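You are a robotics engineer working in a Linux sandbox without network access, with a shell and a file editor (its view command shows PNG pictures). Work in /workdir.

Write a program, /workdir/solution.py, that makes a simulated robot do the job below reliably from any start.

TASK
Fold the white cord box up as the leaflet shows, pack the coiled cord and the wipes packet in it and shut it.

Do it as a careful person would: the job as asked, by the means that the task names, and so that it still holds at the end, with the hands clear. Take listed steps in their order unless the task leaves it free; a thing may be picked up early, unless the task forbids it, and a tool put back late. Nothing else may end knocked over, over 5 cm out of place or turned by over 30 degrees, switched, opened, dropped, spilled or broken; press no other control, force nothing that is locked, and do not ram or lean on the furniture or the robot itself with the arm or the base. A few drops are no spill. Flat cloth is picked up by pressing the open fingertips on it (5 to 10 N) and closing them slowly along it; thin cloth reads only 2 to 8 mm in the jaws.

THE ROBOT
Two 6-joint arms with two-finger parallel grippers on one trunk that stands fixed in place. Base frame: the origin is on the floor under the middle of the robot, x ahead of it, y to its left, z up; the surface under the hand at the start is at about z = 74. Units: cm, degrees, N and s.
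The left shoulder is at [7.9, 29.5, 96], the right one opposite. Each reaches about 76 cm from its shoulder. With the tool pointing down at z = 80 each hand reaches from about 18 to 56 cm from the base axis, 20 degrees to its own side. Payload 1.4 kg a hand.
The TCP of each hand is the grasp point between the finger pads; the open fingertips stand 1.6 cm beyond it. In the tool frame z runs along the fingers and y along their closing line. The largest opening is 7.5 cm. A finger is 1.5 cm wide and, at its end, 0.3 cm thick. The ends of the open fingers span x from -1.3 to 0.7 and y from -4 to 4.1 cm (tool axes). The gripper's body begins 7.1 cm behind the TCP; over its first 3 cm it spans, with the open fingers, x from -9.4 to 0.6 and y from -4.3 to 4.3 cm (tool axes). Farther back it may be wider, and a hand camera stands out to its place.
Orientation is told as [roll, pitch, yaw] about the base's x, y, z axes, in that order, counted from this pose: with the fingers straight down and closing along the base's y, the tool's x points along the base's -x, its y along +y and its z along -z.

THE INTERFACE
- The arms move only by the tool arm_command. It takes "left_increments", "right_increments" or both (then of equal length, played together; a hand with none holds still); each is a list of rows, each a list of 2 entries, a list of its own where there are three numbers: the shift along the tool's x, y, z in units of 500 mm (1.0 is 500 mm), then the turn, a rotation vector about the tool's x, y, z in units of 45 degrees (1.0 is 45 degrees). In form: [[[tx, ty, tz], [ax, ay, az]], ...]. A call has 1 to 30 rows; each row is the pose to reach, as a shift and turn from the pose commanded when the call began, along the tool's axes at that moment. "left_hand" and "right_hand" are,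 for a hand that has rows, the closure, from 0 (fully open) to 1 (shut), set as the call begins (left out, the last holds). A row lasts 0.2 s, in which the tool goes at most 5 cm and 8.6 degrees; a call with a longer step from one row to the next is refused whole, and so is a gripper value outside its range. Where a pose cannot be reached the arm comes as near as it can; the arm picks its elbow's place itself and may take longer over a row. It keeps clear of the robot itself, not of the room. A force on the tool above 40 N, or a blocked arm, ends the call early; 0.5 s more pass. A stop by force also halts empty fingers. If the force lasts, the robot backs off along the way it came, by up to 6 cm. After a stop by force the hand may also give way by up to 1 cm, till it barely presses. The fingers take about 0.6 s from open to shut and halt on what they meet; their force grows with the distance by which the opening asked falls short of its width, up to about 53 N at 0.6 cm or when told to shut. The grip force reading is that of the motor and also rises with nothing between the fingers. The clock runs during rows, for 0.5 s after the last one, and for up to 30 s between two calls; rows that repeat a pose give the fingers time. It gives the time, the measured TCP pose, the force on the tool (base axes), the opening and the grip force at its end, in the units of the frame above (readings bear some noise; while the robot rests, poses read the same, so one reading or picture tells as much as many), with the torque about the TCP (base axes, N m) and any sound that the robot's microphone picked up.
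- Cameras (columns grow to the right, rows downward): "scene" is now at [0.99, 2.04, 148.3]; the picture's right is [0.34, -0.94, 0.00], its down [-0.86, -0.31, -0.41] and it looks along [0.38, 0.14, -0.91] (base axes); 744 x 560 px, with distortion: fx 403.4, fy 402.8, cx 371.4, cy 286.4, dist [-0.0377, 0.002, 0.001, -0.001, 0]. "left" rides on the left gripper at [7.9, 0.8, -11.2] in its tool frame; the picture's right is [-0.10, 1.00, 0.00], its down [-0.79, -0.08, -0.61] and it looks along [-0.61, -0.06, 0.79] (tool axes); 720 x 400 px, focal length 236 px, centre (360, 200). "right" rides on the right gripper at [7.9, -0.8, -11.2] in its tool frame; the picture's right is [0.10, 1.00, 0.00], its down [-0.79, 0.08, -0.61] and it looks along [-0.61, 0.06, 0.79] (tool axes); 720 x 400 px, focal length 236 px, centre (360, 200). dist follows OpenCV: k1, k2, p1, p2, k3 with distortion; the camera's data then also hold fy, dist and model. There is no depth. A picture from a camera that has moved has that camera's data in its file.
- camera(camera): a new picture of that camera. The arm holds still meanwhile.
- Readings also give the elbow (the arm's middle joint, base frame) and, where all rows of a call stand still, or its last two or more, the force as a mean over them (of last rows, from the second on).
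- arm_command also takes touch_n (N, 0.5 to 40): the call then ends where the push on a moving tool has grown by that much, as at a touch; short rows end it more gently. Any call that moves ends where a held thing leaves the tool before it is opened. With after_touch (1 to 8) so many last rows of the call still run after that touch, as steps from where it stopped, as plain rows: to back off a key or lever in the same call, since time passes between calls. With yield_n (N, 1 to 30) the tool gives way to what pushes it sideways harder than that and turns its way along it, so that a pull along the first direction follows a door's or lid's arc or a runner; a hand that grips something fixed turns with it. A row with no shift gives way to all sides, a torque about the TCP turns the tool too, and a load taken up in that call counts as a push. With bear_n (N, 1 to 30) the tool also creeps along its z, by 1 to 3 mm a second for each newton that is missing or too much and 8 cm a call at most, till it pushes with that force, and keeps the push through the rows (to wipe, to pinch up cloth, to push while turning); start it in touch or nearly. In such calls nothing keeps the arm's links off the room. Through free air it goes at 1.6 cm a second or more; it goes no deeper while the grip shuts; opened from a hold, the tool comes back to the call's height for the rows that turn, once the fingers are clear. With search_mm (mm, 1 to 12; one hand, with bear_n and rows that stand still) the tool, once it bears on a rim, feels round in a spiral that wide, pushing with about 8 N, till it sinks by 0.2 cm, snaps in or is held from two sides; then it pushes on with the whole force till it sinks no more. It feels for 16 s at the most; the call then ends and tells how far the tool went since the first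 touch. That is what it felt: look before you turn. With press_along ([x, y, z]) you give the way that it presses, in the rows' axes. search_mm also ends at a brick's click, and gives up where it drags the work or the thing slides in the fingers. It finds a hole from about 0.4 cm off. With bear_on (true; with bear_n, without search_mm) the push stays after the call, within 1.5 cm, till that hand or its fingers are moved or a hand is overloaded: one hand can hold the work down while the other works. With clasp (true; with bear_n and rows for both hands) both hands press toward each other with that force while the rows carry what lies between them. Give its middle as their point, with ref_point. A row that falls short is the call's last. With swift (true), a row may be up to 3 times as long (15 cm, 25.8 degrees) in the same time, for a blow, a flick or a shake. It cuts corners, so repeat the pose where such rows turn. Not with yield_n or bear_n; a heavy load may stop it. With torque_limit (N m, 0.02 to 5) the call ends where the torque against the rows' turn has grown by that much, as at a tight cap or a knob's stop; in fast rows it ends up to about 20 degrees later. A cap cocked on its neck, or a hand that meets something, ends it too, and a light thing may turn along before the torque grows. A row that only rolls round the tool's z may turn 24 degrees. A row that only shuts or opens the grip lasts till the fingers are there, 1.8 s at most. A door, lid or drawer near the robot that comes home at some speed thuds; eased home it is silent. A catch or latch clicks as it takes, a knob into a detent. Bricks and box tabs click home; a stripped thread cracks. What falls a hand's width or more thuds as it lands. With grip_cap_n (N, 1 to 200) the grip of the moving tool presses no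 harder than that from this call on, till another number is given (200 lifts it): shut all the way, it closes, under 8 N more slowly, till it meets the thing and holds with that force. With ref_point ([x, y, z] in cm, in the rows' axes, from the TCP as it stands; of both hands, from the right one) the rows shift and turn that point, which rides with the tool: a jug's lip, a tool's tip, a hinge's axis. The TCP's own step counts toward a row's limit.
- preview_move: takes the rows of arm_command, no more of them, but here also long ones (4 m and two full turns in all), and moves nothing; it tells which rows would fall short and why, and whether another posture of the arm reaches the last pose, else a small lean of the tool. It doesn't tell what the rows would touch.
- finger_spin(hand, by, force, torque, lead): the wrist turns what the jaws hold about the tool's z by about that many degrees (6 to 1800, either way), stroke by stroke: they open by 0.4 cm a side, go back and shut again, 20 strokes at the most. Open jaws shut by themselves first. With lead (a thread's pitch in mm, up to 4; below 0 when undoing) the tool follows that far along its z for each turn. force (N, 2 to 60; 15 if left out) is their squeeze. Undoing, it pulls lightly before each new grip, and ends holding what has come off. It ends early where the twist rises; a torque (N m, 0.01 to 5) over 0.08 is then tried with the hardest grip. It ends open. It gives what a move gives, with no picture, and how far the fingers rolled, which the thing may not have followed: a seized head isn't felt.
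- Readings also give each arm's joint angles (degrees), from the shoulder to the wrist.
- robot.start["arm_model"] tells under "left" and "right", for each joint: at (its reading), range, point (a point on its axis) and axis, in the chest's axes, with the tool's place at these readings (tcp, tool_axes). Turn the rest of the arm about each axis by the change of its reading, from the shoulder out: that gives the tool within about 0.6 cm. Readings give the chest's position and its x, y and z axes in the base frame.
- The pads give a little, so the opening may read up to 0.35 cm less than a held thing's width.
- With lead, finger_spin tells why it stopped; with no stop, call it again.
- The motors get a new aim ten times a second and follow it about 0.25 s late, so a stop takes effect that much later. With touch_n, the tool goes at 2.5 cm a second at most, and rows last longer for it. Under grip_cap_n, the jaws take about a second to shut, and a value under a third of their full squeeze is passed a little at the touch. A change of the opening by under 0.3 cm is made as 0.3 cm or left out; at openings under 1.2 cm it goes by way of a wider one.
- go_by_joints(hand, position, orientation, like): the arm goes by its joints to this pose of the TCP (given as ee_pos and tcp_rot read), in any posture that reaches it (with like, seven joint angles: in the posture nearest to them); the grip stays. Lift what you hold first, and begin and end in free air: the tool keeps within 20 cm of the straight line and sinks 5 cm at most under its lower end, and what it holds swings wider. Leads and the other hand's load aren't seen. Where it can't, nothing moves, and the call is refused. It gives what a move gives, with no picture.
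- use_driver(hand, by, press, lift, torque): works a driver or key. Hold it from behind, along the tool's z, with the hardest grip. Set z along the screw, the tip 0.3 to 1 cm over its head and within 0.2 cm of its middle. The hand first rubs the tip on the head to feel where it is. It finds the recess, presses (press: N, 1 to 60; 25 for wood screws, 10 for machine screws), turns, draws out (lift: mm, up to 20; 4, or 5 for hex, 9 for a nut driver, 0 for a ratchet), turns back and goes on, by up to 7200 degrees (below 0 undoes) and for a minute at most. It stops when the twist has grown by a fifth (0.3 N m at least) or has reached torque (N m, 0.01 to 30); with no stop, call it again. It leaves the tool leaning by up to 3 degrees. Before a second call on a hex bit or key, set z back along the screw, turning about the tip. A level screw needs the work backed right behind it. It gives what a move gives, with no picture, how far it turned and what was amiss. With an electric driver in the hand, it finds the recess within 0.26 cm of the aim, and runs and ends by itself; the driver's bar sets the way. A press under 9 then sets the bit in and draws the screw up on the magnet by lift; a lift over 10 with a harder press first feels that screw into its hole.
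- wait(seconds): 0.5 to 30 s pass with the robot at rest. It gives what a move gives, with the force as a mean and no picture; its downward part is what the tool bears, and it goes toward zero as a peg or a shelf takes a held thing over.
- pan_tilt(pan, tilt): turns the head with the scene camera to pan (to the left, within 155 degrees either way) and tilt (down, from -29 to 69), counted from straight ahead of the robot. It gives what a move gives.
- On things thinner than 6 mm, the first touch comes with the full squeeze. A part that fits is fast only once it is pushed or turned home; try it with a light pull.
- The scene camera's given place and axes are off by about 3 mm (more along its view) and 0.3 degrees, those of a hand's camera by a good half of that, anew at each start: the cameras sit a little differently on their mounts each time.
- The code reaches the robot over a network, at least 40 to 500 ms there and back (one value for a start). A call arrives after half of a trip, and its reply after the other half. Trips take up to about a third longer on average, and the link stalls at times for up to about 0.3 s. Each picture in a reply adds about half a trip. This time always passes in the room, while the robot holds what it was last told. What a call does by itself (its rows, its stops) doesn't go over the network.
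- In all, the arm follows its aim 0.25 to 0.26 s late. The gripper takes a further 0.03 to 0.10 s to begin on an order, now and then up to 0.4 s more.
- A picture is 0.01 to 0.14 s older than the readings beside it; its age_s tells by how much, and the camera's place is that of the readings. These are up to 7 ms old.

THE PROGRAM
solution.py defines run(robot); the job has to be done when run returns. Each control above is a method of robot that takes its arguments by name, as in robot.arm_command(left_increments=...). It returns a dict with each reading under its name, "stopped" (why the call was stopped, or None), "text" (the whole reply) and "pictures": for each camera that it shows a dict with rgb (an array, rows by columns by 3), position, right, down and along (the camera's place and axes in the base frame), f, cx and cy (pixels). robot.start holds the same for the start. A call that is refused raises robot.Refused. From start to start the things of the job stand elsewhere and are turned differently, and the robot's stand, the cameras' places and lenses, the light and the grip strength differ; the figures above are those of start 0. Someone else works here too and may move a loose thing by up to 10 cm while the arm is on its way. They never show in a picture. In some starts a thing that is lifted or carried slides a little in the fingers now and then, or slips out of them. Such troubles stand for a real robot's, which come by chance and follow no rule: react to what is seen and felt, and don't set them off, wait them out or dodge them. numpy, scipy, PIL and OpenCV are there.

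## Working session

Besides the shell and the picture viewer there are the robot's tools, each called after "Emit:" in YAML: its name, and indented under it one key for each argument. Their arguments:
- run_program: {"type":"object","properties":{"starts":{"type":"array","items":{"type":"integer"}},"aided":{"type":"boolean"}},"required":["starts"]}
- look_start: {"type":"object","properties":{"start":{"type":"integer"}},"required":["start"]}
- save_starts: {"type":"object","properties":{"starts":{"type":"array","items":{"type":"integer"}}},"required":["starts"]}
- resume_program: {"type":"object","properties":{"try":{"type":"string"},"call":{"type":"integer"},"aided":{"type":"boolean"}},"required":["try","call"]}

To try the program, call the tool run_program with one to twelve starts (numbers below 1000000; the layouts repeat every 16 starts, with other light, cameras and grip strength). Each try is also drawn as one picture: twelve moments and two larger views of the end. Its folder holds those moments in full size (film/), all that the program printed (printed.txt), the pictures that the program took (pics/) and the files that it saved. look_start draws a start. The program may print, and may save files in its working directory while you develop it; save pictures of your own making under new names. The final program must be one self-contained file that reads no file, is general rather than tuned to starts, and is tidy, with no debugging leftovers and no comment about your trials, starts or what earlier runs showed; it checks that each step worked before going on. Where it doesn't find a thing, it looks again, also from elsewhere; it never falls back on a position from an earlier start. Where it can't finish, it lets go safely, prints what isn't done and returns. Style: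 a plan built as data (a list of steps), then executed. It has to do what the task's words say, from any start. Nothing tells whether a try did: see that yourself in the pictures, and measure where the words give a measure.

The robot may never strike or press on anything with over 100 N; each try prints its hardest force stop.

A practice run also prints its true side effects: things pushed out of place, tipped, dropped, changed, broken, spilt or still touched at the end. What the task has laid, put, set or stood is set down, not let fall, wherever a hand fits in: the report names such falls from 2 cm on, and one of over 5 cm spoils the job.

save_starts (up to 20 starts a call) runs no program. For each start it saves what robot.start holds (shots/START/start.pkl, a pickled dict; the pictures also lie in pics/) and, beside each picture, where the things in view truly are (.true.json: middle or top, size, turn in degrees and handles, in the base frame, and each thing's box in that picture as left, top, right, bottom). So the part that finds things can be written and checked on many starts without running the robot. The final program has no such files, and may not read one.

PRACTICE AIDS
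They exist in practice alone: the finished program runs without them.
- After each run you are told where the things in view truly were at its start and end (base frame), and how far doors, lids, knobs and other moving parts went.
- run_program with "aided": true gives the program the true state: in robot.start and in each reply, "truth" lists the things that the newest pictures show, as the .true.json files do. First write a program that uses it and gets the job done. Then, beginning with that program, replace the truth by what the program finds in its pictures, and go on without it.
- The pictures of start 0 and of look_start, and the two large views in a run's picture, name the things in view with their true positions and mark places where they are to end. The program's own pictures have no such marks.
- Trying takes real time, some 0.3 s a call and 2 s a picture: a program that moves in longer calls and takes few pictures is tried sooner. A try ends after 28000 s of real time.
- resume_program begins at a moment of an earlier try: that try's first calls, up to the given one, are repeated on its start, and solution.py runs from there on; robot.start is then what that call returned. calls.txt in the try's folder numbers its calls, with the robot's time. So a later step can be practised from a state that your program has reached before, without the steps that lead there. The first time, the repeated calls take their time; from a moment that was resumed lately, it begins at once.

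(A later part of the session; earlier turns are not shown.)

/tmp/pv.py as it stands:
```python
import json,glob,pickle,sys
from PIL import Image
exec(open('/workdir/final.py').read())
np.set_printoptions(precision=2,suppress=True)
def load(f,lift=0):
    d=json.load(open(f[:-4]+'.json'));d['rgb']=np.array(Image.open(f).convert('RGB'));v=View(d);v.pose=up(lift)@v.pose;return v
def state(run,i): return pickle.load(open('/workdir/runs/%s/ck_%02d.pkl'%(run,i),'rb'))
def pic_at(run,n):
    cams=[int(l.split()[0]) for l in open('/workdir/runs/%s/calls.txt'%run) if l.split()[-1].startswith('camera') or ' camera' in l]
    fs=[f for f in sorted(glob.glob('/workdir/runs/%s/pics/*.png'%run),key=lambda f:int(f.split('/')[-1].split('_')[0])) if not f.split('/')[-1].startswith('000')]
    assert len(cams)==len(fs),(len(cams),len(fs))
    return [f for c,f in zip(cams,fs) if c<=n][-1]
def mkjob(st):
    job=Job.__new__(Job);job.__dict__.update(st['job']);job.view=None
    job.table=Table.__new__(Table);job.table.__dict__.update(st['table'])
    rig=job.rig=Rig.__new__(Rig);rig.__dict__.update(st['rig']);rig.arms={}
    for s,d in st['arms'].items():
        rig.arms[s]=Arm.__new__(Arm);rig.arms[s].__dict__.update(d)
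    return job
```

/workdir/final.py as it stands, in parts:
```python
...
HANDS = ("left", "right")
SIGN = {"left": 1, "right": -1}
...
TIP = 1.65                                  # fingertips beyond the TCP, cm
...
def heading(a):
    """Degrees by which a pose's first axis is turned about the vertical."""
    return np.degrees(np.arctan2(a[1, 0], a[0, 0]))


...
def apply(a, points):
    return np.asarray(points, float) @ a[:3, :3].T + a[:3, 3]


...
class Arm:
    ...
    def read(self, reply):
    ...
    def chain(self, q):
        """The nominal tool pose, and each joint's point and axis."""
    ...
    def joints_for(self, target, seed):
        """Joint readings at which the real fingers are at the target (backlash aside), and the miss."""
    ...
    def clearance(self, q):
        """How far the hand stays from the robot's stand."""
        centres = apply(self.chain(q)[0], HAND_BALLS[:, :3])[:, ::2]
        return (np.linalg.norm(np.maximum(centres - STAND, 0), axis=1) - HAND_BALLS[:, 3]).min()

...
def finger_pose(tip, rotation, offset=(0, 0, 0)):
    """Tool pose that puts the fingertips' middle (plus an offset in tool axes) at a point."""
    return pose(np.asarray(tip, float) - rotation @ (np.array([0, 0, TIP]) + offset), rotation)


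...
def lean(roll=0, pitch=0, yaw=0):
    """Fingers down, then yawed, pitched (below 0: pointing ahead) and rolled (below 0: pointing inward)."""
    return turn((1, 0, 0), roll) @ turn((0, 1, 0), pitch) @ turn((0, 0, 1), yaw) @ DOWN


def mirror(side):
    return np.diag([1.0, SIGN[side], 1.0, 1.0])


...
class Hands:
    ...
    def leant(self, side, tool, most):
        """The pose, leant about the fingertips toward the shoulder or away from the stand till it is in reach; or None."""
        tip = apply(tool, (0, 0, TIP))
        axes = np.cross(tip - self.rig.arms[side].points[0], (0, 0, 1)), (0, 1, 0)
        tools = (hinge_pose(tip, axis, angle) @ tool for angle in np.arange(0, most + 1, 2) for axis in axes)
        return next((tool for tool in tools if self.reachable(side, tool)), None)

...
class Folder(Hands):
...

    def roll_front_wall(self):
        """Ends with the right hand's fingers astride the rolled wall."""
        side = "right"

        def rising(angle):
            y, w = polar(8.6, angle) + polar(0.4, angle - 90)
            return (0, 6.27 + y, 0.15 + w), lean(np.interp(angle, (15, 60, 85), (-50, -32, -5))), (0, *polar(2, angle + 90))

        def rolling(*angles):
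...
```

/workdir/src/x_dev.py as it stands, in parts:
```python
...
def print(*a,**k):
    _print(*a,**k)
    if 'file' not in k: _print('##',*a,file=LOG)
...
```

```bash
cd /workdir; f() { sed 's/ t0//g; s/ C(.*//; s/close_front:[0-9]*>//; s/roll_front_wall/roll/; s/p(0 0 0) //g' | cut -c1-190; }; W=200; for s in 16 20; do echo --- $s; awk '/==== step 11/,/==== end 11/' runs/073_start$s/log.txt | f | head -24; done; echo; grep -h "end 11" runs/073_start*/log.txt | cut -c1-100; for s in 16 17 20 21 22 23 25 27 28 31 46; do awk '/==== step 12/,/==== end 12/' runs/073_start$s/log.txt | grep -m1 "raise_lid:1186" | grep -o "Rb[0-9]*"| tr '\n' ' ' ; awk '/==== step 12/,/==== end 12/' runs/073_start$s/log.txt | grep  "raise_lid:1195" | head -2| tail -1 | grep -o "Lb.*|"; done
```

```text
--- 16
==== step 11 roll the front wall over the ears till its tabs click call 308 t 1042
309 LOC 33.9 -1.2 y88.7 Ls82 Rs82 Lf86 Rf85 Lb89 Rb88 ||  | 33.2 -1.6 74.2 y0.0
310 roll>reach_under_front:1100  r(1.7 19.5 1.9) e(-0.3 0.5 -0.6) w0.00 | Ls83 Rs81 Lf85 Rf84 Rb92 | 33.2 -1.6 74.2 y89.0
311 reach_under_front:1102>take_wall>approach:977  l(8.4 2.1 7.9) e(-0.1 0.1 -0.2) w3.51 | Ls83 Rs81 Lf85 Rf84 Lb91 Rb92 | 33.2 -1.6 74.2 y89.0
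312 LOC 33.9 -1.2 y88.8 Ls82 Rs82 Lf87 Rf85 Lb89 Rb88 F-1 T-0 I-0 || Ls83 Rs81 Lf85 Rf84 Lb91 Rb92 | 33.2 -1.6 74.2 y89.0
313 roll:1127>reach_under_front>take_wall:1000  l(8.1 2.3 2.0) e(-0.5 0.3 -0.2) w3.51 | Ls83 Rs81 Lf85 Rf84 Lb91 Rb92 | 33.2 -1.6 74.2 y89.0
314 roll:1127>reach_under_front>take_wall:1001  l(9.0 1.6 2.3) e(0.4 -0.4 0.2) w3.51 | Ls83 Rs81 Lf85 Rf84 Lb91 Rb92 | 33.2 -1.6 74.2 y89.0
315 roll:1127>reach_under_front>take_wall:1001  l(8.5 2.1 2.0) e(-0.1 0.1 -0.2) w3.51 | Ls83 Rs81 Lf85 Rf84 Lb91 Rb92 | 33.2 -1.6 74.2 y89.0
316 roll:1127>reach_under_front>take_wall:1001  l(8.4 2.2 2.0) e(-0.1 0.2 -0.1) w3.51 | Ls83 Rs81 Lf85 Rf84 Lb91 Rb92 | 33.2 -1.6 74.2 y89.0
317 roll:1127>reach_under_front>take_wall:1001  l(8.6 1.9 2.1) e(-0.0 -0.1 0.0) w3.51 | Ls83 Rs81 Lf85 Rf84 Lb91 Rb92 | 33.2 -1.6 74.2 y89.0
318 roll:1127>reach_under_front>take_wall:1002  l(8.6 1.9 2.2) e(0.1 -0.1 0.0) w0.20 | Ls83 Rs86 Lf85 Rf84 Lb91 Rb92 | 33.0 -1.6 74.2 y88.6
319 roll>reach_under_front:1104  l(6.8 2.3 6.5) e(-0.5 0.3 -0.3) w0.20 | Ls83 Rs87 Lf85 Rf84 Lb91 Rb92 | 31.9 -1.1 76.5 y88.6 t13
320 roll>reach_under_front:1105  r(1.7 14.3 0.8) e(-0.3 0.3 -0.2) w0.00 | Ls83 Rs88 Lf85 Rf84 Lb91 Rb92 | 32.0 -1.1 76.5 y88.6 t13
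321 roll>reach_under_front:1106  l(8.7 2.1 3.3) e(0.4 0.1 -0.0) w0.20 | Ls83 Rs87 Lf85 Rf84 Lb91 Rb92 F7 T4 I3 | 33.3 -1.4 74.9 y88.4 t4
322 roll>reach_under_front:1107  l(8.4 2.2 3.3) e(0.1 0.2 -0.0) w3.00 | Ls83 Rs81 Lf85 Rf84 Lb91 Rb91 F2 T2 I2 B2 D2 | 33.1 -1.3 74.9 y88.2 t4
323 hold_at_once:992>rise>retreat:946  l(8.9 1.9 7.8) e(0.5 -0.1 -0.2) w3.00 | Ls83 Rs81 Lf85 Rf84 Lb91 Rb91 F2 T2 I2 B2 D2 | 33.1 -1.3 74.9 y88.2 t4
324 roll>hold_at_once:993  l(-2.2 2.0 1.7) e(-0.7 0.5 -0.3) w0.00 | Ls83 Rs81 Lf85 Rf84 Lb91 Rb91 F2 T2 I2 B2 D2 | 33.1 -1.1 74.9 y88.2 t4
325 roll>hold_at_once:994  l(-1.9 2.0 -0.1) e(-0.4 0.5 -0.4) p(0 0 -20) w0.00 | Ls83 Rs82 Lf85 Rf84 Lb91 Rb80 F9 T5 I4 | 33.1 -1.0 74.1 y88.4
326 LOC 33.8 -0.7 y88.3 Ls82 Rs82 Lf87 Rf86 Lb87 Rb88 F6 T8 I7 || Ls83 Rs82 Lf85 Rf84 Lb91 Rb80 F9 T5 I4 | 33.1 -1.0 74.1 y88.4
327 roll:1130  r(0.8 6.8 8.7) e(0.8 -0.9 0.1) p(-0 -2 0) w0.00 | Ls83 Rs82 Lf88 Rf88 Lb91 Rb80 F80 T7 I6 | 33.1 -1.0 74.1 y88.6
328 roll:1131  r(0.6 9.3 8.8) e(0.6 -0.8 0.1) p(-0 -2 0) w5.77 | Ls83 Rs82 Lf92 Rf90 Lb91 Rb80 F85 T6 I5 | 33.1 -1.0 74.1 y88.6
329 roll>press:1125  r(0.5 7.4 8.5) e(0.5 -0.2 0.2) p(-0 -2 0) w5.77 | Ls82 Rs82 Lf100 Rf99 Lb91 Rb80 F92 T11 I10 | 33.1 -1.0 74.1 y88.6
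330 roll>press:1125  r(0.2 7.4 8.4) e(0.2 -0.1 0.1) p(-1 -2 -2) w5.77 | Ls82 Rs81 Lf103 Rf102 Lb91 Rb80 F92 T12 I10 | 33.1 -1.0 74.1 y88.6
331 roll>press:1125  r(0.3 6.4 7.7) e(0.3 0.0 0.1) p(-1 -2 -2) w5.77 | Ls82 Rs81 Lf108 Rf106 Lb91 Rb80 F92 T23 I13 | 33.1 -1.0 74.1 y88.6
--- 20
==== step 11 roll the front wall over the ears till its tabs click call 310 t 1064
311 LOC 33.3 -1.3 y88.8 Ls82 Rs82 Lf86 Rf84 Lb89 Rb89 ||  | 32.9 -1.8 74.2 y0.0
312 roll>reach_under_front:1100  r(1.5 19.6 2.1) e(-0.5 0.6 -0.4) w0.00 | Ls83 Rs83 Lf85 Rf84 Lb91 Rb90 | 32.9 -1.8 74.2 y88.4
313 reach_under_front:1102>take_wall>approach:977  l(8.4 2.1 7.6) e(-0.2 0.1 -0.6) w3.51 | Ls83 Rs83 Lf85 Rf84 Lb91 Rb90 | 32.9 -1.8 74.2 y88.4
314 LOC 33.3 -1.3 y88.8 Ls82 Rs82 Lf86 Rf84 Lb89 Rb89 || Ls83 Rs83 Lf85 Rf84 Lb91 Rb90 | 32.9 -1.8 74.2 y88.4 W(52.4 -22.7 74.8 y180)
315 roll:1127>reach_under_front>take_wall:1000  l(8.0 2.5 1.6) e(-0.6 0.5 -0.5) w3.51 | Ls83 Rs83 Lf85 Rf84 Lb91 Rb90 | 32.9 -1.8 74.2 y88.4
316 roll:1127>reach_under_front>take_wall:1001  l(8.5 1.9 1.8) e(-0.1 -0.1 -0.4) w3.51 | Ls83 Rs83 Lf85 Rf84 Lb91 Rb90 | 32.9 -1.8 74.2 y88.4
317 roll:1127>reach_under_front>take_wall:1001  l(9.0 1.8 2.1) e(0.4 -0.2 0.0) w3.51 | Ls83 Rs83 Lf85 Rf84 Lb91 Rb90 | 32.9 -1.8 74.2 y88.4
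318 roll:1127>reach_under_front>take_wall:1001  l(8.5 2.3 2.0) e(-0.1 0.3 -0.1) w3.51 | Ls83 Rs83 Lf85 Rf84 Lb91 Rb90 | 32.9 -1.8 74.2 y88.4
319 roll:1127>reach_under_front>take_wall:1001  l(8.5 2.2 1.9) e(-0.0 0.2 -0.2) w3.51 | Ls83 Rs83 Lf85 Rf84 Lb91 Rb90 | 32.9 -1.8 74.2 y88.4
320 roll:1127>reach_under_front>take_wall:1001  l(8.5 2.1 2.0) e(-0.1 0.1 -0.2) w3.51 | Ls83 Rs83 Lf85 Rf84 Lb91 Rb90 | 32.9 -1.8 74.2 y88.4
321 roll:1127>reach_under_front>take_wall:1002  l(8.5 2.1 2.0) e(-0.1 0.1 -0.1) w0.20 | Ls83 Rs85 Lf85 Rf84 Lb91 Rb90 | 32.7 -1.8 74.2 y88.4
322 roll>reach_under_front:1104  l(6.6 2.3 5.9) e(-0.7 0.3 -0.9) w0.20 | Ls83 Rs87 Lf85 Rf84 Lb91 Rb90 | 31.5 -1.5 76.3 y87.8 t12
323 roll>reach_under_front:1105  r(1.3 14.4 0.7) e(-0.7 0.4 -0.3) w0.00 | Ls83 Rs88 Lf85 Rf84 Lb91 Rb90 F2 | 31.9 -1.4 76.3 y88.4 t13
324 roll>reach_under_front:1106  l(8.4 2.3 2.8) e(0.1 0.3 -0.5) w0.20 | Ls83 Rs88 Lf85 Rf84 Lb91 Rb90 F8 T4 I4 | 32.8 -1.5 74.7 y87.5 t3
325 roll>reach_under_front:1107  l(8.4 2.3 2.8) e(0.1 0.3 -0.5) w3.02 | Ls83 Rs83 Lf85 Rf84 Lb91 Rb90 F2 T2 I2 B2 D2 | 32.7 -1.2 74.8 y87.3 t4
326 hold_at_once:992>rise>retreat:946  l(8.8 1.9 7.6) e(0.5 -0.1 -0.4) w3.02 | Ls83 Rs83 Lf85 Rf84 Lb91 Rb90 F2 T2 I2 B2 D2 | 32.7 -1.2 74.8 y87.5 t4
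327 roll>hold_at_once:993  l(-2.2 2.2 1.1) e(-0.7 0.7 -0.9) w0.00 | Ls83 Rs83 Lf85 Rf84 Lb91 Rb90 F2 T2 I2 B2 D2 | 32.7 -1.0 74.8 y87.6 t4
328 roll>hold_at_once:994  l(-2.0 2.2 -0.1) e(-0.5 0.7 -0.4) p(0 0 -20) w0.00 | Ls83 Rs84 Lf85 Rf84 Lb91 Rb79 F8 T5 I4 | 32.6 -1.0 74.1 y87.6
329 LOC 33.0 -0.5 y87.6 Ls82 Rs83 Lf85 Rf85 Lb89 Rb89 F9 T3 I4 || Ls83 Rs84 Lf85 Rf84 Lb91 Rb79 F8 T5 I4 | 32.6 -1.0 74.1 y87.6 W(52.4 -22.7 74.8 y180)
330 roll:1130  r(0.3 6.9 8.7) e(0.3 -0.8 0.0) p(-0 -2 0) w0.00 | Ls82 Rs84 Lf88 Rf88 Lb91 Rb79 F80 T7 I6 | 32.6 -1.0 74.1 y87.6
331 roll:1131  r(0.2 9.4 8.8) e(0.2 -0.7 0.2) p(-0 -2 0) w5.80 | Ls82 Rs84 Lf92 Rf89 Lb91 Rb79 F86 T6 I5 | 32.6 -1.0 74.1 y87.6
332 roll>press:1125  r(0.0 7.7 8.4) e(0.0 0.1 0.1) p(-0 -2 0) w5.77 | Ls82 Rs83 Lf97 Rf99 Lb91 Rb79 F91 T12 I10 | 32.6 -1.0 74.1 y87.6
333 roll>press:1125  r(0.1 6.6 7.9) e(0.1 0.2 0.3) p(-0 -2 0) w5.77 | Ls82 Rs83 Lf104 Rf108 Lb91 Rb79 F92 T24 I13 | 32.6 -1.0 74.1 y87.6

==== end 11 True Lf90 F90 T80 | 33.3 -1.8 74.2 y89.1 t0 C(37.7 41.6 74.8 y-102 t0) W(51.3 -22.5 74.8
==== end 11 True Lf90 Rf90 Lb91 F90 T80 I98 | 33.4 0.3 74.1 y87.7 t0 W(53.4 -26.2 74.8 y0 t0)
==== end 11 True Lf90 Rf90 F90 T80 I99 | 32.8 -1.6 74.2 y87.2 t0 W(52.4 -22.7 74.8 y180 t0)
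==== end 11 True T80 | 33.9 0.5 74.2 y0.0 t0 W(51.6 -14.4 74.8 y0 t0)
==== end 11 True Lf90 Rf90 Lb91 Rb88 F90 T81 I98 | 38.1 -0.5 74.1 y88.6 t0 W(54.9 -24.3 74.8 y0 t0)
==== end 11 True Lf90 Lb90 F89 T81 | 33.9 0.2 74.2 y89.5 t0 W(54.2 -18.4 74.8 y180 t0)
==== end 11 True F90 T80 I99 | 31.5 -0.5 74.2 y86.4 t0 W(51.2 -14.8 74.8 y0 t0)
==== end 11 True Lf90 F90 T80 I99 | 32.9 -0.7 74.2 y88.6 t0 W(53.0 -22.1 74.8 y-180 t0)
==== end 11 True Lf90 F89 T82 I97 | 33.4 -0.9 74.1 y88.2 t0 W(52.5 -18.7 74.8 y-1 t0)
==== end 11 True Lf90 Lb91 F90 T81 I98 | 32.2 0.3 74.1 y88.2 t0 W(52.8 -21.5 74.8 y0 t0)
==== end 11 True T82 | 33.9 0.2 74.2 y88.2 t0 W(53.0 -18.4 74.8 y-180 t0)
Rb80 Lb91 Rb88 F90 T81 I98 B70 D36 P3 |
Rb88 Lb91 Rb90 F90 T81 I98 B89 D11 P3 |
Rb78 Lb91 Rb80 F89 T82 I97 B4 D22 |
Rb88 Lb90 Rb90 F90 T80 I98 B90 D11 P3 |
Rb88 Lb91 Rb90 F89 T82 I97 B90 D11 P2 |
Rb86 Lb90 Rb90 F89 T82 I97 B90 D11 P3 |
Rb86 Lb90 Rb90 F90 T81 I98 B90 D11 P3 |
Rb81 Lb91 Rb89 F90 T81 I98 B86 D17 P2 |
Rb88 Lb90 Rb89 F89 T82 I97 B88 D12 P3 |
Rb86 Lb91 Rb90 F89 T82 I97 B89 D11 P3 |
Rb81 Lb91 Rb90 F89 T83 I96 B89 D11 P3 |
```

```bash
cd /workdir; f() { sed 's/ t0//g; s/ C(.*//; s/p(0 0 0) //g' | cut -c1-230; }; awk '/==== step 3/,/==== end 3/' runs/073_start18/log.txt | f | head -20; echo; awk '/==== step 3/,/==== end 3/' runs/066_start2/log.txt | f | head -24; ls runs/073_start18 runs/073_start18/pics | head -60
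```

```text
==== step 3 gauge the left hand in steep poses call 49 t 98
50 LOC 29.3 -1.3 y33.6  ||  | 28.9 -1.9 74.1 y33.3
51 clear_away:1472>pick_up>come_over:965  l(21.1 16.6 7.2) e(-0.4 0.1 -0.1) w4.00 |  | 28.9 -1.9 74.1 y34.0
52 arrange:1386>clear_away>pick_up:1482  l(21.2 16.4 7.2) e(-0.3 -0.0 -0.1) w4.00 |  | 28.9 -1.9 74.1 y34.0
54 THING cord 34.7 26.0 y60 ||  28.9 -1.9 74.1 y34.0
55 arrange:1386>clear_away>pick_up:1490  l(20.7 16.8 3.1) e(-0.7 0.5 -0.2) w4.00 |  | 28.9 -1.9 74.1 y34.0
56 arrange:1386>clear_away>pick_up:1491  l(21.7 16.0 3.2) e(0.4 -0.4 -0.1) w4.00 |  | 28.9 -1.9 74.1 y34.0
57 arrange:1386>clear_away>pick_up:1491  l(21.3 16.4 3.3) e(-0.1 0.1 -0.0) w4.00 |  | 28.9 -1.9 74.1 y34.0
58 arrange:1386>clear_away>pick_up:1492  l(20.9 16.7 0.2) e(-0.4 0.4 -0.1) w4.00 |  | 28.9 -1.9 74.1 y34.0
59 arrange:1386>clear_away>pick_up:1493  l(21.1 16.4 0.2) e(-0.2 0.1 -0.1) w1.45 |  | 28.9 -1.9 74.1 y34.0
60 arrange:1386>clear_away>pick_up:1493  l(21.1 16.4 0.2) e(-0.2 0.1 -0.1) w1.45 |  | 28.9 -1.9 74.1 y34.0
61 pick_up:1496>rise>retreat:946  l(21.8 16.0 8.1) e(0.5 -0.4 0.1) w1.45 |  | 28.9 -1.9 74.1 y34.0
62 clear_away:1473>put_down>come_over:965  l(36.1 22.7 7.0) e(0.0 0.1 -0.3) w1.45 |  | 28.9 -1.9 74.1 y33.9
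63 arrange:1386>clear_away>put_down:1507  l(36.3 22.4 7.6) e(0.2 -0.2 0.3) w1.45 |  | 28.9 -1.9 74.1 y0.0
64 arrange:1386>clear_away>put_down:1507  l(36.0 22.7 7.1) e(-0.1 0.1 -0.2) w1.45 |  | 28.9 -1.9 74.1 y33.9
65 arrange:1386>clear_away>put_down:1507  l(35.9 22.5 7.3) e(-0.1 -0.0 -0.0) w1.45 |  | 28.9 -1.9 74.1 y33.9
66 arrange:1386>clear_away>put_down:1508  l(35.8 22.6 0.4) e(-0.2 0.1 0.1) w1.48 |  | 28.9 -1.9 74.1 y33.9
67 clear_away:1473>put_down>release:1514  l(35.4 22.0 0.4) e(-0.7 -0.6 0.1) w3.94 |  | 28.9 -1.9 74.1 y33.9
68 release:1515>rise>retreat:946  l(36.3 22.2 7.7) e(0.3 -0.4 -0.3) w3.97 |  | 28.9 -1.9 74.1 y33.9
69 clear_away:1473>put_down>aside:973  l(21.3 29.7 24.6) e(0.6 -0.1 0.2) w3.97 |  | 28.9 -1.9 74.1 y33.3

==== step 3 gauge the left hand in steep poses call 51 t 85
52 LOC 29.3 -1.6 y34.0  ||  | 28.9 -1.9 74.1 y33.3
53 arrange:1356>clear_away>pick_up:1451  l(20.8 16.9 7.2) e(-0.8 0.5 -0.1) w4.00 |  | 28.9 -1.9 74.1 y34.0
55 THING cord 34.5 25.7 y59 ||  28.9 -1.9 74.1 y34.0
56 arrange:1356>clear_away>pick_up:1459  l(20.5 16.7 3.2) e(-0.7 0.3 -0.1) w4.00 |  | 28.9 -1.9 74.1 y34.0
57 arrange:1356>clear_away>pick_up:1460  l(21.5 16.2 3.2) e(0.3 -0.1 -0.1) w4.00 |  | 28.9 -1.9 74.1 y34.0
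58 arrange:1356>clear_away>pick_up:1460  l(21.2 16.2 3.3) e(-0.0 -0.1 0.0) w4.00 |  | 28.9 -1.9 74.1 y34.0
59 arrange:1356>clear_away>pick_up:1461  l(20.9 16.5 0.2) e(-0.4 0.2 -0.1) w4.00 |  | 28.9 -1.9 74.1 y34.0
60 arrange:1356>clear_away>pick_up:1462  l(21.0 16.4 0.1) e(-0.3 0.1 -0.2) w1.42 |  | 28.9 -1.9 74.1 y34.0
61 arrange:1356>clear_away>pick_up:1462  l(21.0 16.4 0.1) e(-0.3 0.1 -0.2) w1.42 |  | 28.9 -1.9 74.1 y34.0
62 clear_away:1442>pick_up>rise:930  l(21.6 16.0 8.0) e(0.4 -0.3 0.0) w1.42 |  | 28.9 -1.9 74.1 y34.0
63 arrange:1356>clear_away>put_down:1474  l(36.4 22.5 7.2) e(0.0 0.0 -0.1) w1.42 |  | 28.9 -1.9 74.1 y0.0
64 arrange:1356>clear_away>put_down:1477  l(36.2 22.8 0.4) e(-0.1 0.3 0.1) w1.42 |  | 28.9 -1.9 74.1 y33.9
65 clear_away:1443>put_down>release:1483  l(35.7 22.0 0.4) e(-0.7 -0.5 0.1) w4.01 |  | 28.9 -1.9 74.1 y33.9
66 put_down:1478>release>rise:930  l(36.7 22.5 7.9) e(0.3 -0.1 -0.1) w4.03 |  | 28.9 -1.9 74.1 y0.0
67 clear_away:1443>put_down>aside:943  l(21.7 29.7 24.7) e(0.6 -0.2 0.3) w4.03 |  | 28.9 -1.9 74.1 y33.3
68 LOC 29.3 -1.6 y34.0  ||  | 28.9 -1.9 74.1 y33.3
68 THING wipes None ||  28.9 -1.9 74.1 y33.3
70 THING wipes None ||  28.9 -1.9 74.1 y33.3
72 THING wipes None ||  28.9 -1.9 74.1 y33.3
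75 THING wipes 49.7 -13.1 y86 ||  28.9 -1.9 74.1 y33.3
76 arrange:1356>clear_away>pick_up:1451  r(10.4 20.6 7.3) e(-0.1 -0.4 -0.2) w6.50 |  | 28.9 -1.9 74.1 y33.4
78 THING wipes 49.6 -13.0 y85 ||  28.9 -1.9 74.1 y33.4
79 arrange:1356>clear_away>pick_up:1459  r(10.0 20.5 3.3) e(-0.6 -0.3 -0.2) w6.50 |  | 28.9 -1.9 74.1 y33.4
runs/073_start18:
calls.txt
ck_01.pkl
ck_02.pkl
ck_03.pkl
ck_103.pkl
film
film.png
log.txt
pics
printed.txt
solution.py

runs/073_start18/pics:
000_left.json
000_left.png
000_right.json
000_right.png
000_scene.json
000_scene.png
004_scene.json
004_scene.png
005_scene.json
005_scene.png
006_scene.json
006_scene.png
009_left.json
009_left.png
013_left.json
013_left.png
016_left.json
016_left.png
020_left.json
020_left.png
023_left.json
023_left.png
027_left.json
027_left.png
031_scene.json
031_scene.png
032_scene.json
032_scene.png
035_right.json
035_right.png
039_right.json
039_right.png
042_right.json
042_right.png
046_right.json
046_right.png
049_right.json
049_right.png
053_right.json
053_right.png
056_scene.json
056_scene.png
057_scene.json
057_scene.png
061_left.json
061_left.png
```

```bash
cd /workdir; f() { sed 's/ t0//g; s/ C(.*//; s/p(0 0 0) //g; s/arrange:[0-9]*>//' | cut -c1-230; }; awk '/==== step 3/,/==== end 3/' runs/073_start18/log.txt | f | sed -n '36,48p'; echo; awk '/==== step 3/,/==== end 3/' runs/066_start2/log.txt | f | grep -i "carry\|LOC" | head -24; grep -n "^ *9[5-9] \|^ *10[0-1] " runs/073_start18/calls.txt | cut -c1-200
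cat > /tmp/t.py <<'E'
exec(open('/tmp/pv.py').read())
job=mkjob(state('073_start18',103));self=job
goal=job.places['flat'];print(goal[:2,3],job.box[:2,3],heading(job.box),job.table.near,job.table.far)
def grip(side, box, clasp, gap, height):
    twist = -0.4 * SIGN[side] * heading(box)
    return mirror(side) @ finger_pose((clasp, 13.27 + gap, height), lean(-5, 0, twist)) @ mirror(side)
for clasp in (4,-4.5):
  for side in HANDS:
    for h in (7,1.5,-0.1):
        t=job.box@grip(side,job.box,clasp,0.7,h);l=job.leant(side,t,40);a=job.rig.arms[side]
        if l is None: print(clasp,side,h,None);continue
        q=a.joints_for(l,a.aim)[0];print(clasp,side,h,apply(l,(0,0,TIP)),l[:3,2],q.round(),'cl %.1f'%a.clearance(q), a.chain(q)[1][2:5].round(0).tolist())
E
python3 /tmp/t.py
```

```text
86 clear_away>put_down:1507  r(8.5 30.4 6.8) e(-0.0 -0.1 -0.7) w4.12 |  | 28.9 -1.9 74.1 y33.4
87 clear_away>put_down:1507  r(8.4 30.4 7.1) e(-0.1 -0.1 -0.3) w4.12 |  | 28.9 -1.9 74.1 y33.4
88 clear_away>put_down:1507  r(8.5 30.4 7.5) e(0.0 -0.0 0.1) w4.12 |  | 28.9 -1.9 74.1 y33.4
89 clear_away>put_down:1508  r(8.4 30.4 0.5) e(-0.1 -0.0 0.1) w4.12 |  | 28.9 -1.9 74.1 y33.4
90 clear_away:1473>put_down>release:1514  r(8.4 30.4 0.4) e(-0.1 -0.0 -0.0) w6.50 |  | 28.9 -1.9 74.1 y33.4
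91 release:1515>rise>retreat:946  r(8.9 30.6 7.7) e(0.4 0.2 -0.3) w6.50 |  | 28.9 -1.9 74.1 y33.4
92 clear_away:1473>put_down>aside:973  r(-17.8 28.8 24.6) e(0.2 0.3 0.3) w6.50 |  | 28.9 -1.9 74.1 y33.3
93 LOC 29.2 -1.3 y33.6  ||  | 28.9 -1.9 74.1 y33.3
94 carry_blank>approach:977  l(3.7 15.3 6.9) e(-0.3 1.1 -0.1) w0.00 r(4.0 14.2 6.7) e(-0.0 -0.1 -0.3) w0.00 |  | 28.9 -1.9 74.1 y33.6
95 LOC 29.3 -1.3 y33.6  ||  | 28.9 -1.9 74.1 y33.6
96 carry_blank:1429  l(3.8 15.1 1.3) e(-0.2 0.8 -0.2) w0.00 r(3.6 14.0 1.5) e(-0.4 -0.3 -0.0) w0.00 |  | 28.9 -1.9 74.1 y33.6
97 carry_blank:1430  l(4.3 13.5 1.6) e(0.3 -0.7 0.1) w0.00 r(4.4 14.4 1.3) e(0.4 0.1 -0.2) w0.00 |  | 28.9 -1.9 74.1 y33.6
98 carry_blank:1430  l(3.8 14.4 1.6) e(-0.2 0.1 0.1) w0.00 r(3.7 14.2 1.2) e(-0.3 -0.0 -0.3) w0.00 |  | 28.9 -1.9 74.1 y33.6

52 LOC 29.3 -1.6 y34.0  ||  | 28.9 -1.9 74.1 y33.3
68 LOC 29.3 -1.6 y34.0  ||  | 28.9 -1.9 74.1 y33.3
98 LOC 29.3 -1.6 y34.0  ||  | 28.9 -1.9 74.1 y33.3
99 carry_blank>approach:947  l(3.6 15.4 6.8) e(-0.4 1.2 -0.2) w0.00 r(3.9 14.2 6.8) e(-0.1 -0.1 -0.2) w0.00 |  | 28.9 -1.9 74.1 y33.6
100 LOC 29.3 -1.6 y34.0  ||  | 28.9 -1.9 74.1 y33.6
101 carry_blank:1399  l(3.5 15.1 1.3) e(-0.5 0.8 -0.2) w0.00 r(3.5 13.9 1.4) e(-0.5 -0.3 -0.1) w0.00 |  | 28.9 -1.9 74.1 y33.6
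102 carry_blank:1400  l(4.4 13.4 1.6) e(0.4 -0.8 0.1) w0.00 r(4.2 14.3 1.3) e(0.2 0.1 -0.2) w0.00 |  | 28.9 -1.9 74.1 y33.6
103 carry_blank:1400  l(3.8 14.1 1.6) e(-0.2 -0.2 0.1) w0.00 r(3.9 14.3 1.5) e(-0.1 -0.0 0.0) w0.00 |  | 28.9 -1.9 74.1 y33.6
104 carry_blank:1400  l(3.8 14.6 1.3) e(-0.2 0.3 -0.2) w0.00 |  | 28.9 -1.9 74.1 y33.6
105 carry_blank:1400  l(4.2 13.9 1.7) e(0.2 -0.3 0.2) w0.00 |  | 28.9 -1.9 74.1 y33.6
106 carry_blank:1400  l(3.9 14.3 1.4) e(-0.1 0.1 -0.1) w0.00 |  | 28.9 -1.9 74.1 y33.6
107 carry_blank:1401  l(3.8 14.5 1.1) e(-0.2 1.2 -0.1) p(-0 -8 0) w0.00 r(3.9 14.1 0.6) e(-0.1 0.9 -0.6) p(0 -8 0) w0.00 |  | 28.9 -1.9 74.1 y33.6
112 LOC 29.3 -1.6 y34.0  ||  | 28.9 -1.9 74.1 y33.3
113 carry_blank>approach:947  l(3.8 15.7 6.3) e(-0.2 1.5 -0.7) w0.00 r(3.7 14.0 5.8) e(-0.3 -0.3 -1.2) w0.00 |  | 28.9 -1.9 74.1 y33.6
114 LOC 29.3 -1.6 y34.0  ||  | 28.9 -1.9 74.1 y33.6
115 carry_blank:1399  l(3.6 15.5 1.1) e(-0.4 1.2 -0.4) w0.00 r(3.1 13.7 0.4) e(-0.9 -0.6 -1.1) w0.00 |  | 28.9 -1.9 74.1 y33.6
116 carry_blank:1400  l(4.4 13.9 1.4) e(0.4 -0.4 -0.1) w0.00 r(3.6 14.2 0.4) e(-0.4 -0.1 -1.1) w0.00 |  | 28.9 -1.9 74.1 y33.6
117 carry_blank:1400  l(4.0 14.1 1.6) e(0.0 -0.2 0.1) w0.00 r(4.3 14.2 1.3) e(0.3 -0.1 -0.2) w0.00 |  | 28.9 -1.9 74.1 y33.6
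118 carry_blank:1400  l(3.7 14.9 1.1) e(-0.3 0.7 -0.4) w0.00 r(3.6 14.4 1.3) e(-0.4 0.2 -0.2) w0.00 |  | 28.9 -1.9 74.1 y33.6
119 carry_blank:1400  l(4.2 14.4 1.4) e(0.2 0.1 -0.1) w0.00 r(3.8 14.0 1.4) e(-0.2 -0.2 -0.1) w0.00 |  | 28.9 -1.9 74.1 y33.6
120 carry_blank:1400  l(4.1 14.0 1.6) e(0.1 -0.2 0.1) w0.00 r(4.3 14.3 1.4) e(0.3 0.0 -0.1) w0.00 |  | 28.9 -1.9 74.1 y33.6
121 carry_blank:1401  l(3.9 14.4 0.9) e(-0.1 1.2 -0.3) p(-0 -8 0) w0.00 r(3.9 14.1 0.1) e(-0.1 0.8 -1.1) p(0 -8 0) w0.00 |  | 28.9 -1.9 74.1 y33.6
126 LOC 29.3 -1.6 y34.0  ||  | 28.9 -1.9 74.1 y33.3
127 carry_blank>approach:947  l(3.6 15.2 6.5) e(-0.4 0.9 -0.5) w0.00 r(3.1 13.9 5.3) e(-0.9 -0.4 -1.7) w0.00 |  | 28.9 -1.9 74.1 y33.6
95:95 116.8 s camera
96:96 118.1 s arm_command
97:97 119.1 s arm_command
98:98 120.1 s arm_command
99:99 121.1 s arm_command
100:100 125.1 s arm_command
101:101 126.5 s arm_command
[33.  0.] [28.1  -1.56] 32.21412938326571 20.0 64.4
4 left 7 [24.04 12.39 81.  ] [ 0.05 -0.07 -1.  ] [ 40.   5. 135.  31.  90.  58.] cl 4.5 [[9.0, 27.0, 122.0], [25.0, 14.0, 107.0], [29.0, 11.0, 100.0]]
4 left 1.5 [24.04 12.39 75.5 ] [ 0.01 -0.07 -1.  ] [ 40.  18. 138.  17.  89.  57.] cl 1.1 [[14.0, 24.0, 121.0], [26.0, 14.0, 101.0], [29.0, 11.0, 94.0]]
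4 left -0.1 [24.04 12.39 73.9 ] [-0.16 -0.07 -0.98] [ 36.  28. 131.  23.  83.  53.] cl 1.2 [[18.0, 21.0, 119.0], [29.0, 13.0, 99.0], [32.0, 11.0, 91.0]]
4 right 7 [ 38.93 -11.25  81.  ] [-0.05  0.07 -1.  ] [26. 39. 88. 54. 84.  5.] cl 16.9 [[23.0, -22.0, 117.0], [44.0, -12.0, 107.0], [47.0, -10.0, 99.0]]
4 right 1.5 [ 38.93 -11.25  75.5 ] [-0.05  0.07 -1.  ] [26. 44. 92. 45. 84.  5.] cl 14.5 [[24.0, -21.0, 115.0], [44.0, -12.0, 101.0], [47.0, -10.0, 94.0]]
4 right -0.1 [ 38.93 -11.25  73.9 ] [-0.05  0.07 -1.  ] [26. 46. 93. 42. 84.  5.] cl 14.1 [[25.0, -21.0, 114.0], [44.0, -12.0, 100.0], [47.0, -10.0, 92.0]]
-4.5 left 7 None
-4.5 left 1.5 None
-4.5 left -0.1 None
-4.5 right 7 [ 31.74 -15.78  81.  ] [-0.05  0.07 -1.  ] [ 24.  22. 114.  45.  84.   3.] cl 11.5 [[17.0, -25.0, 120.0], [36.0, -16.0, 107.0], [40.0, -15.0, 99.0]]
-4.5 right 1.5 [ 31.74 -15.78  75.5 ] [-0.05  0.07 -1.  ] [ 24.  30. 118.  33.  84.   3.] cl 7.9 [[20.0, -24.0, 119.0], [36.0, -16.0, 101.0], [40.0, -15.0, 94.0]]
-4.5 right -0.1 [ 31.74 -15.78  73.9 ] [-0.05  0.07 -1.  ] [ 24.  33. 118.  30.  84.   3.] cl 7.3 [[21.0, -23.0, 118.0], [36.0, -16.0, 100.0], [40.0, -15.0, 92.0]]
```

```bash
cd /workdir; grep -n "blocked\|STOP" runs/073_start18/log.txt | cut -c1-260 | head -4; sed -n '88,93p' runs/073_start18/log.txt | cut -c1-250; grep -n "STOP\|^##" runs/066_start2/log.txt | cut -c1-250 | head; ls runs/073_start18/film; cat runs/073_start18/printed.txt | cut -c1-200 | head -3
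```

```text
90:   STOP 100 stopped in row 13 (left hand): the arm was blocked (hand on something outside); the commanded pose is now the measured one
92:## Could not gauge the left hand in steep poses: a move was cut short: stopped in row 13 (left hand): the arm was blocked (hand on something outside); the commanded pose is now the measured one.
107:   STOP 112 stopped in row 12 (left hand): the arm was blocked (hand on something outside); the commanded pose is now the measured one
109:## Could not gauge the left hand in steep poses: a move was cut short: stopped in row 12 (left hand): the arm was blocked (hand on something outside); the commanded pose is now the measured one.
98 arrange:1391>carry_blank:1430  l(3.8 14.4 1.6) e(-0.2 0.1 0.1) p(0 0 0) w0.00 r(3.7 14.2 1.2) e(-0.3 -0.0 -0.3) p(0 0 0) w0.00 |  | 28.9 -1.9 74.1 y33.6 t0
99 arrange:1391>carry_blank:1430  l(4.0 14.3 1.4) e(0.0 0.0 -0.1) p(0 0 0) w0.00 r(4.0 14.3 1.6) e(0.0 0.0 0.1) p(0 0 0) w0.00 |  | 28.9 -1.9 74.1 y33.6 t0
   STOP 100 stopped in row 13 (left hand): the arm was blocked (hand on something outside); the commanded pose is now the measured one
100 arrange:1391>carry_blank:1431  l(4.1 13.5 1.1) e(0.1 0.2 -0.1) p(-0 -8 0) w0.00 r(3.6 13.1 0.9) e(-0.4 -0.2 -0.3) p(0 -8 0) w0.00 |  | 28.6 -1.9 75.2 y33.2 t2
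## Could not gauge the left hand in steep poses: a move was cut short: stopped in row 13 (left hand): the arm was blocked (hand on something outside); the commanded pose is now the measured one.
101 let_go:1572>withdraw>retreat:946  l(4.8 12.9 8.3) e(0.3 -0.9 0.2) p(0 0 0) w0.00 |  | 28.5 -1.9 74.2 y33.1 t0
93:## Could not gauge the left hand in steep poses: a move was cut short: left hand out of reach, approached as far as the arm can: row 2 (row 2: the arm would meet the robot's body; short by 0.6 cm and 0.0 degrees).
99:##   at call 111  | 28.9 -1.9 74.1 y33.6 t0
111:## Could not gauge the left hand in steep poses: a move was cut short: left hand out of reach, approached as far as the arm can: row 2 (row 2: the arm would meet the robot's body; short by 0.5 cm and 0.0 degrees).
117:##   at call 125  | 28.9 -1.9 74.1 y33.6 t0
129:## Could not gauge the left hand in steep poses: a move was cut short: left hand out of reach, approached as far as the arm can: row 1 (row 1: the arm would meet the robot's body; short by 0.6 cm and 1.0 degrees).
134:##   at call 138  | 28.9 -1.9 74.1 y33.6 t0
143:## Could not gauge the left hand in steep poses: a move was cut short: left hand out of reach, approached as far as the arm can: row 2 (row 2: the arm would meet the robot's body; short by 0.5 cm and 0.0 degrees).
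149:##   at call 149  | 28.9 -1.9 74.1 y33.6 t0
150:## calls 149  | 28.9 -1.9 74.1 y33.6 t0 C(47.0 40.8 74.8 y-107 t0) W(52.5 -22.5 74.8 y180 t0) None
00_0s.png
01_5s.png
02_29s.png
03_35s.png
04_53s.png
05_70s.png
06_86s.png
07_110s.png
08_125s.png
09_142s.png
10_164s.png
11_180s.png
Could not gauge the left hand in steep poses: a move was cut short: stopped in row 13 (left hand): the arm was blocked (hand on something outside); the commanded pose is now the measured one.
  at call 104  | 28.5 -1.9 74.2 y33.1 t0
Could not gauge the left hand in steep poses: a move was cut short: stopped in row 12 (left hand): the arm was blocked (hand on something outside); the commanded pose is now the measured one.
```

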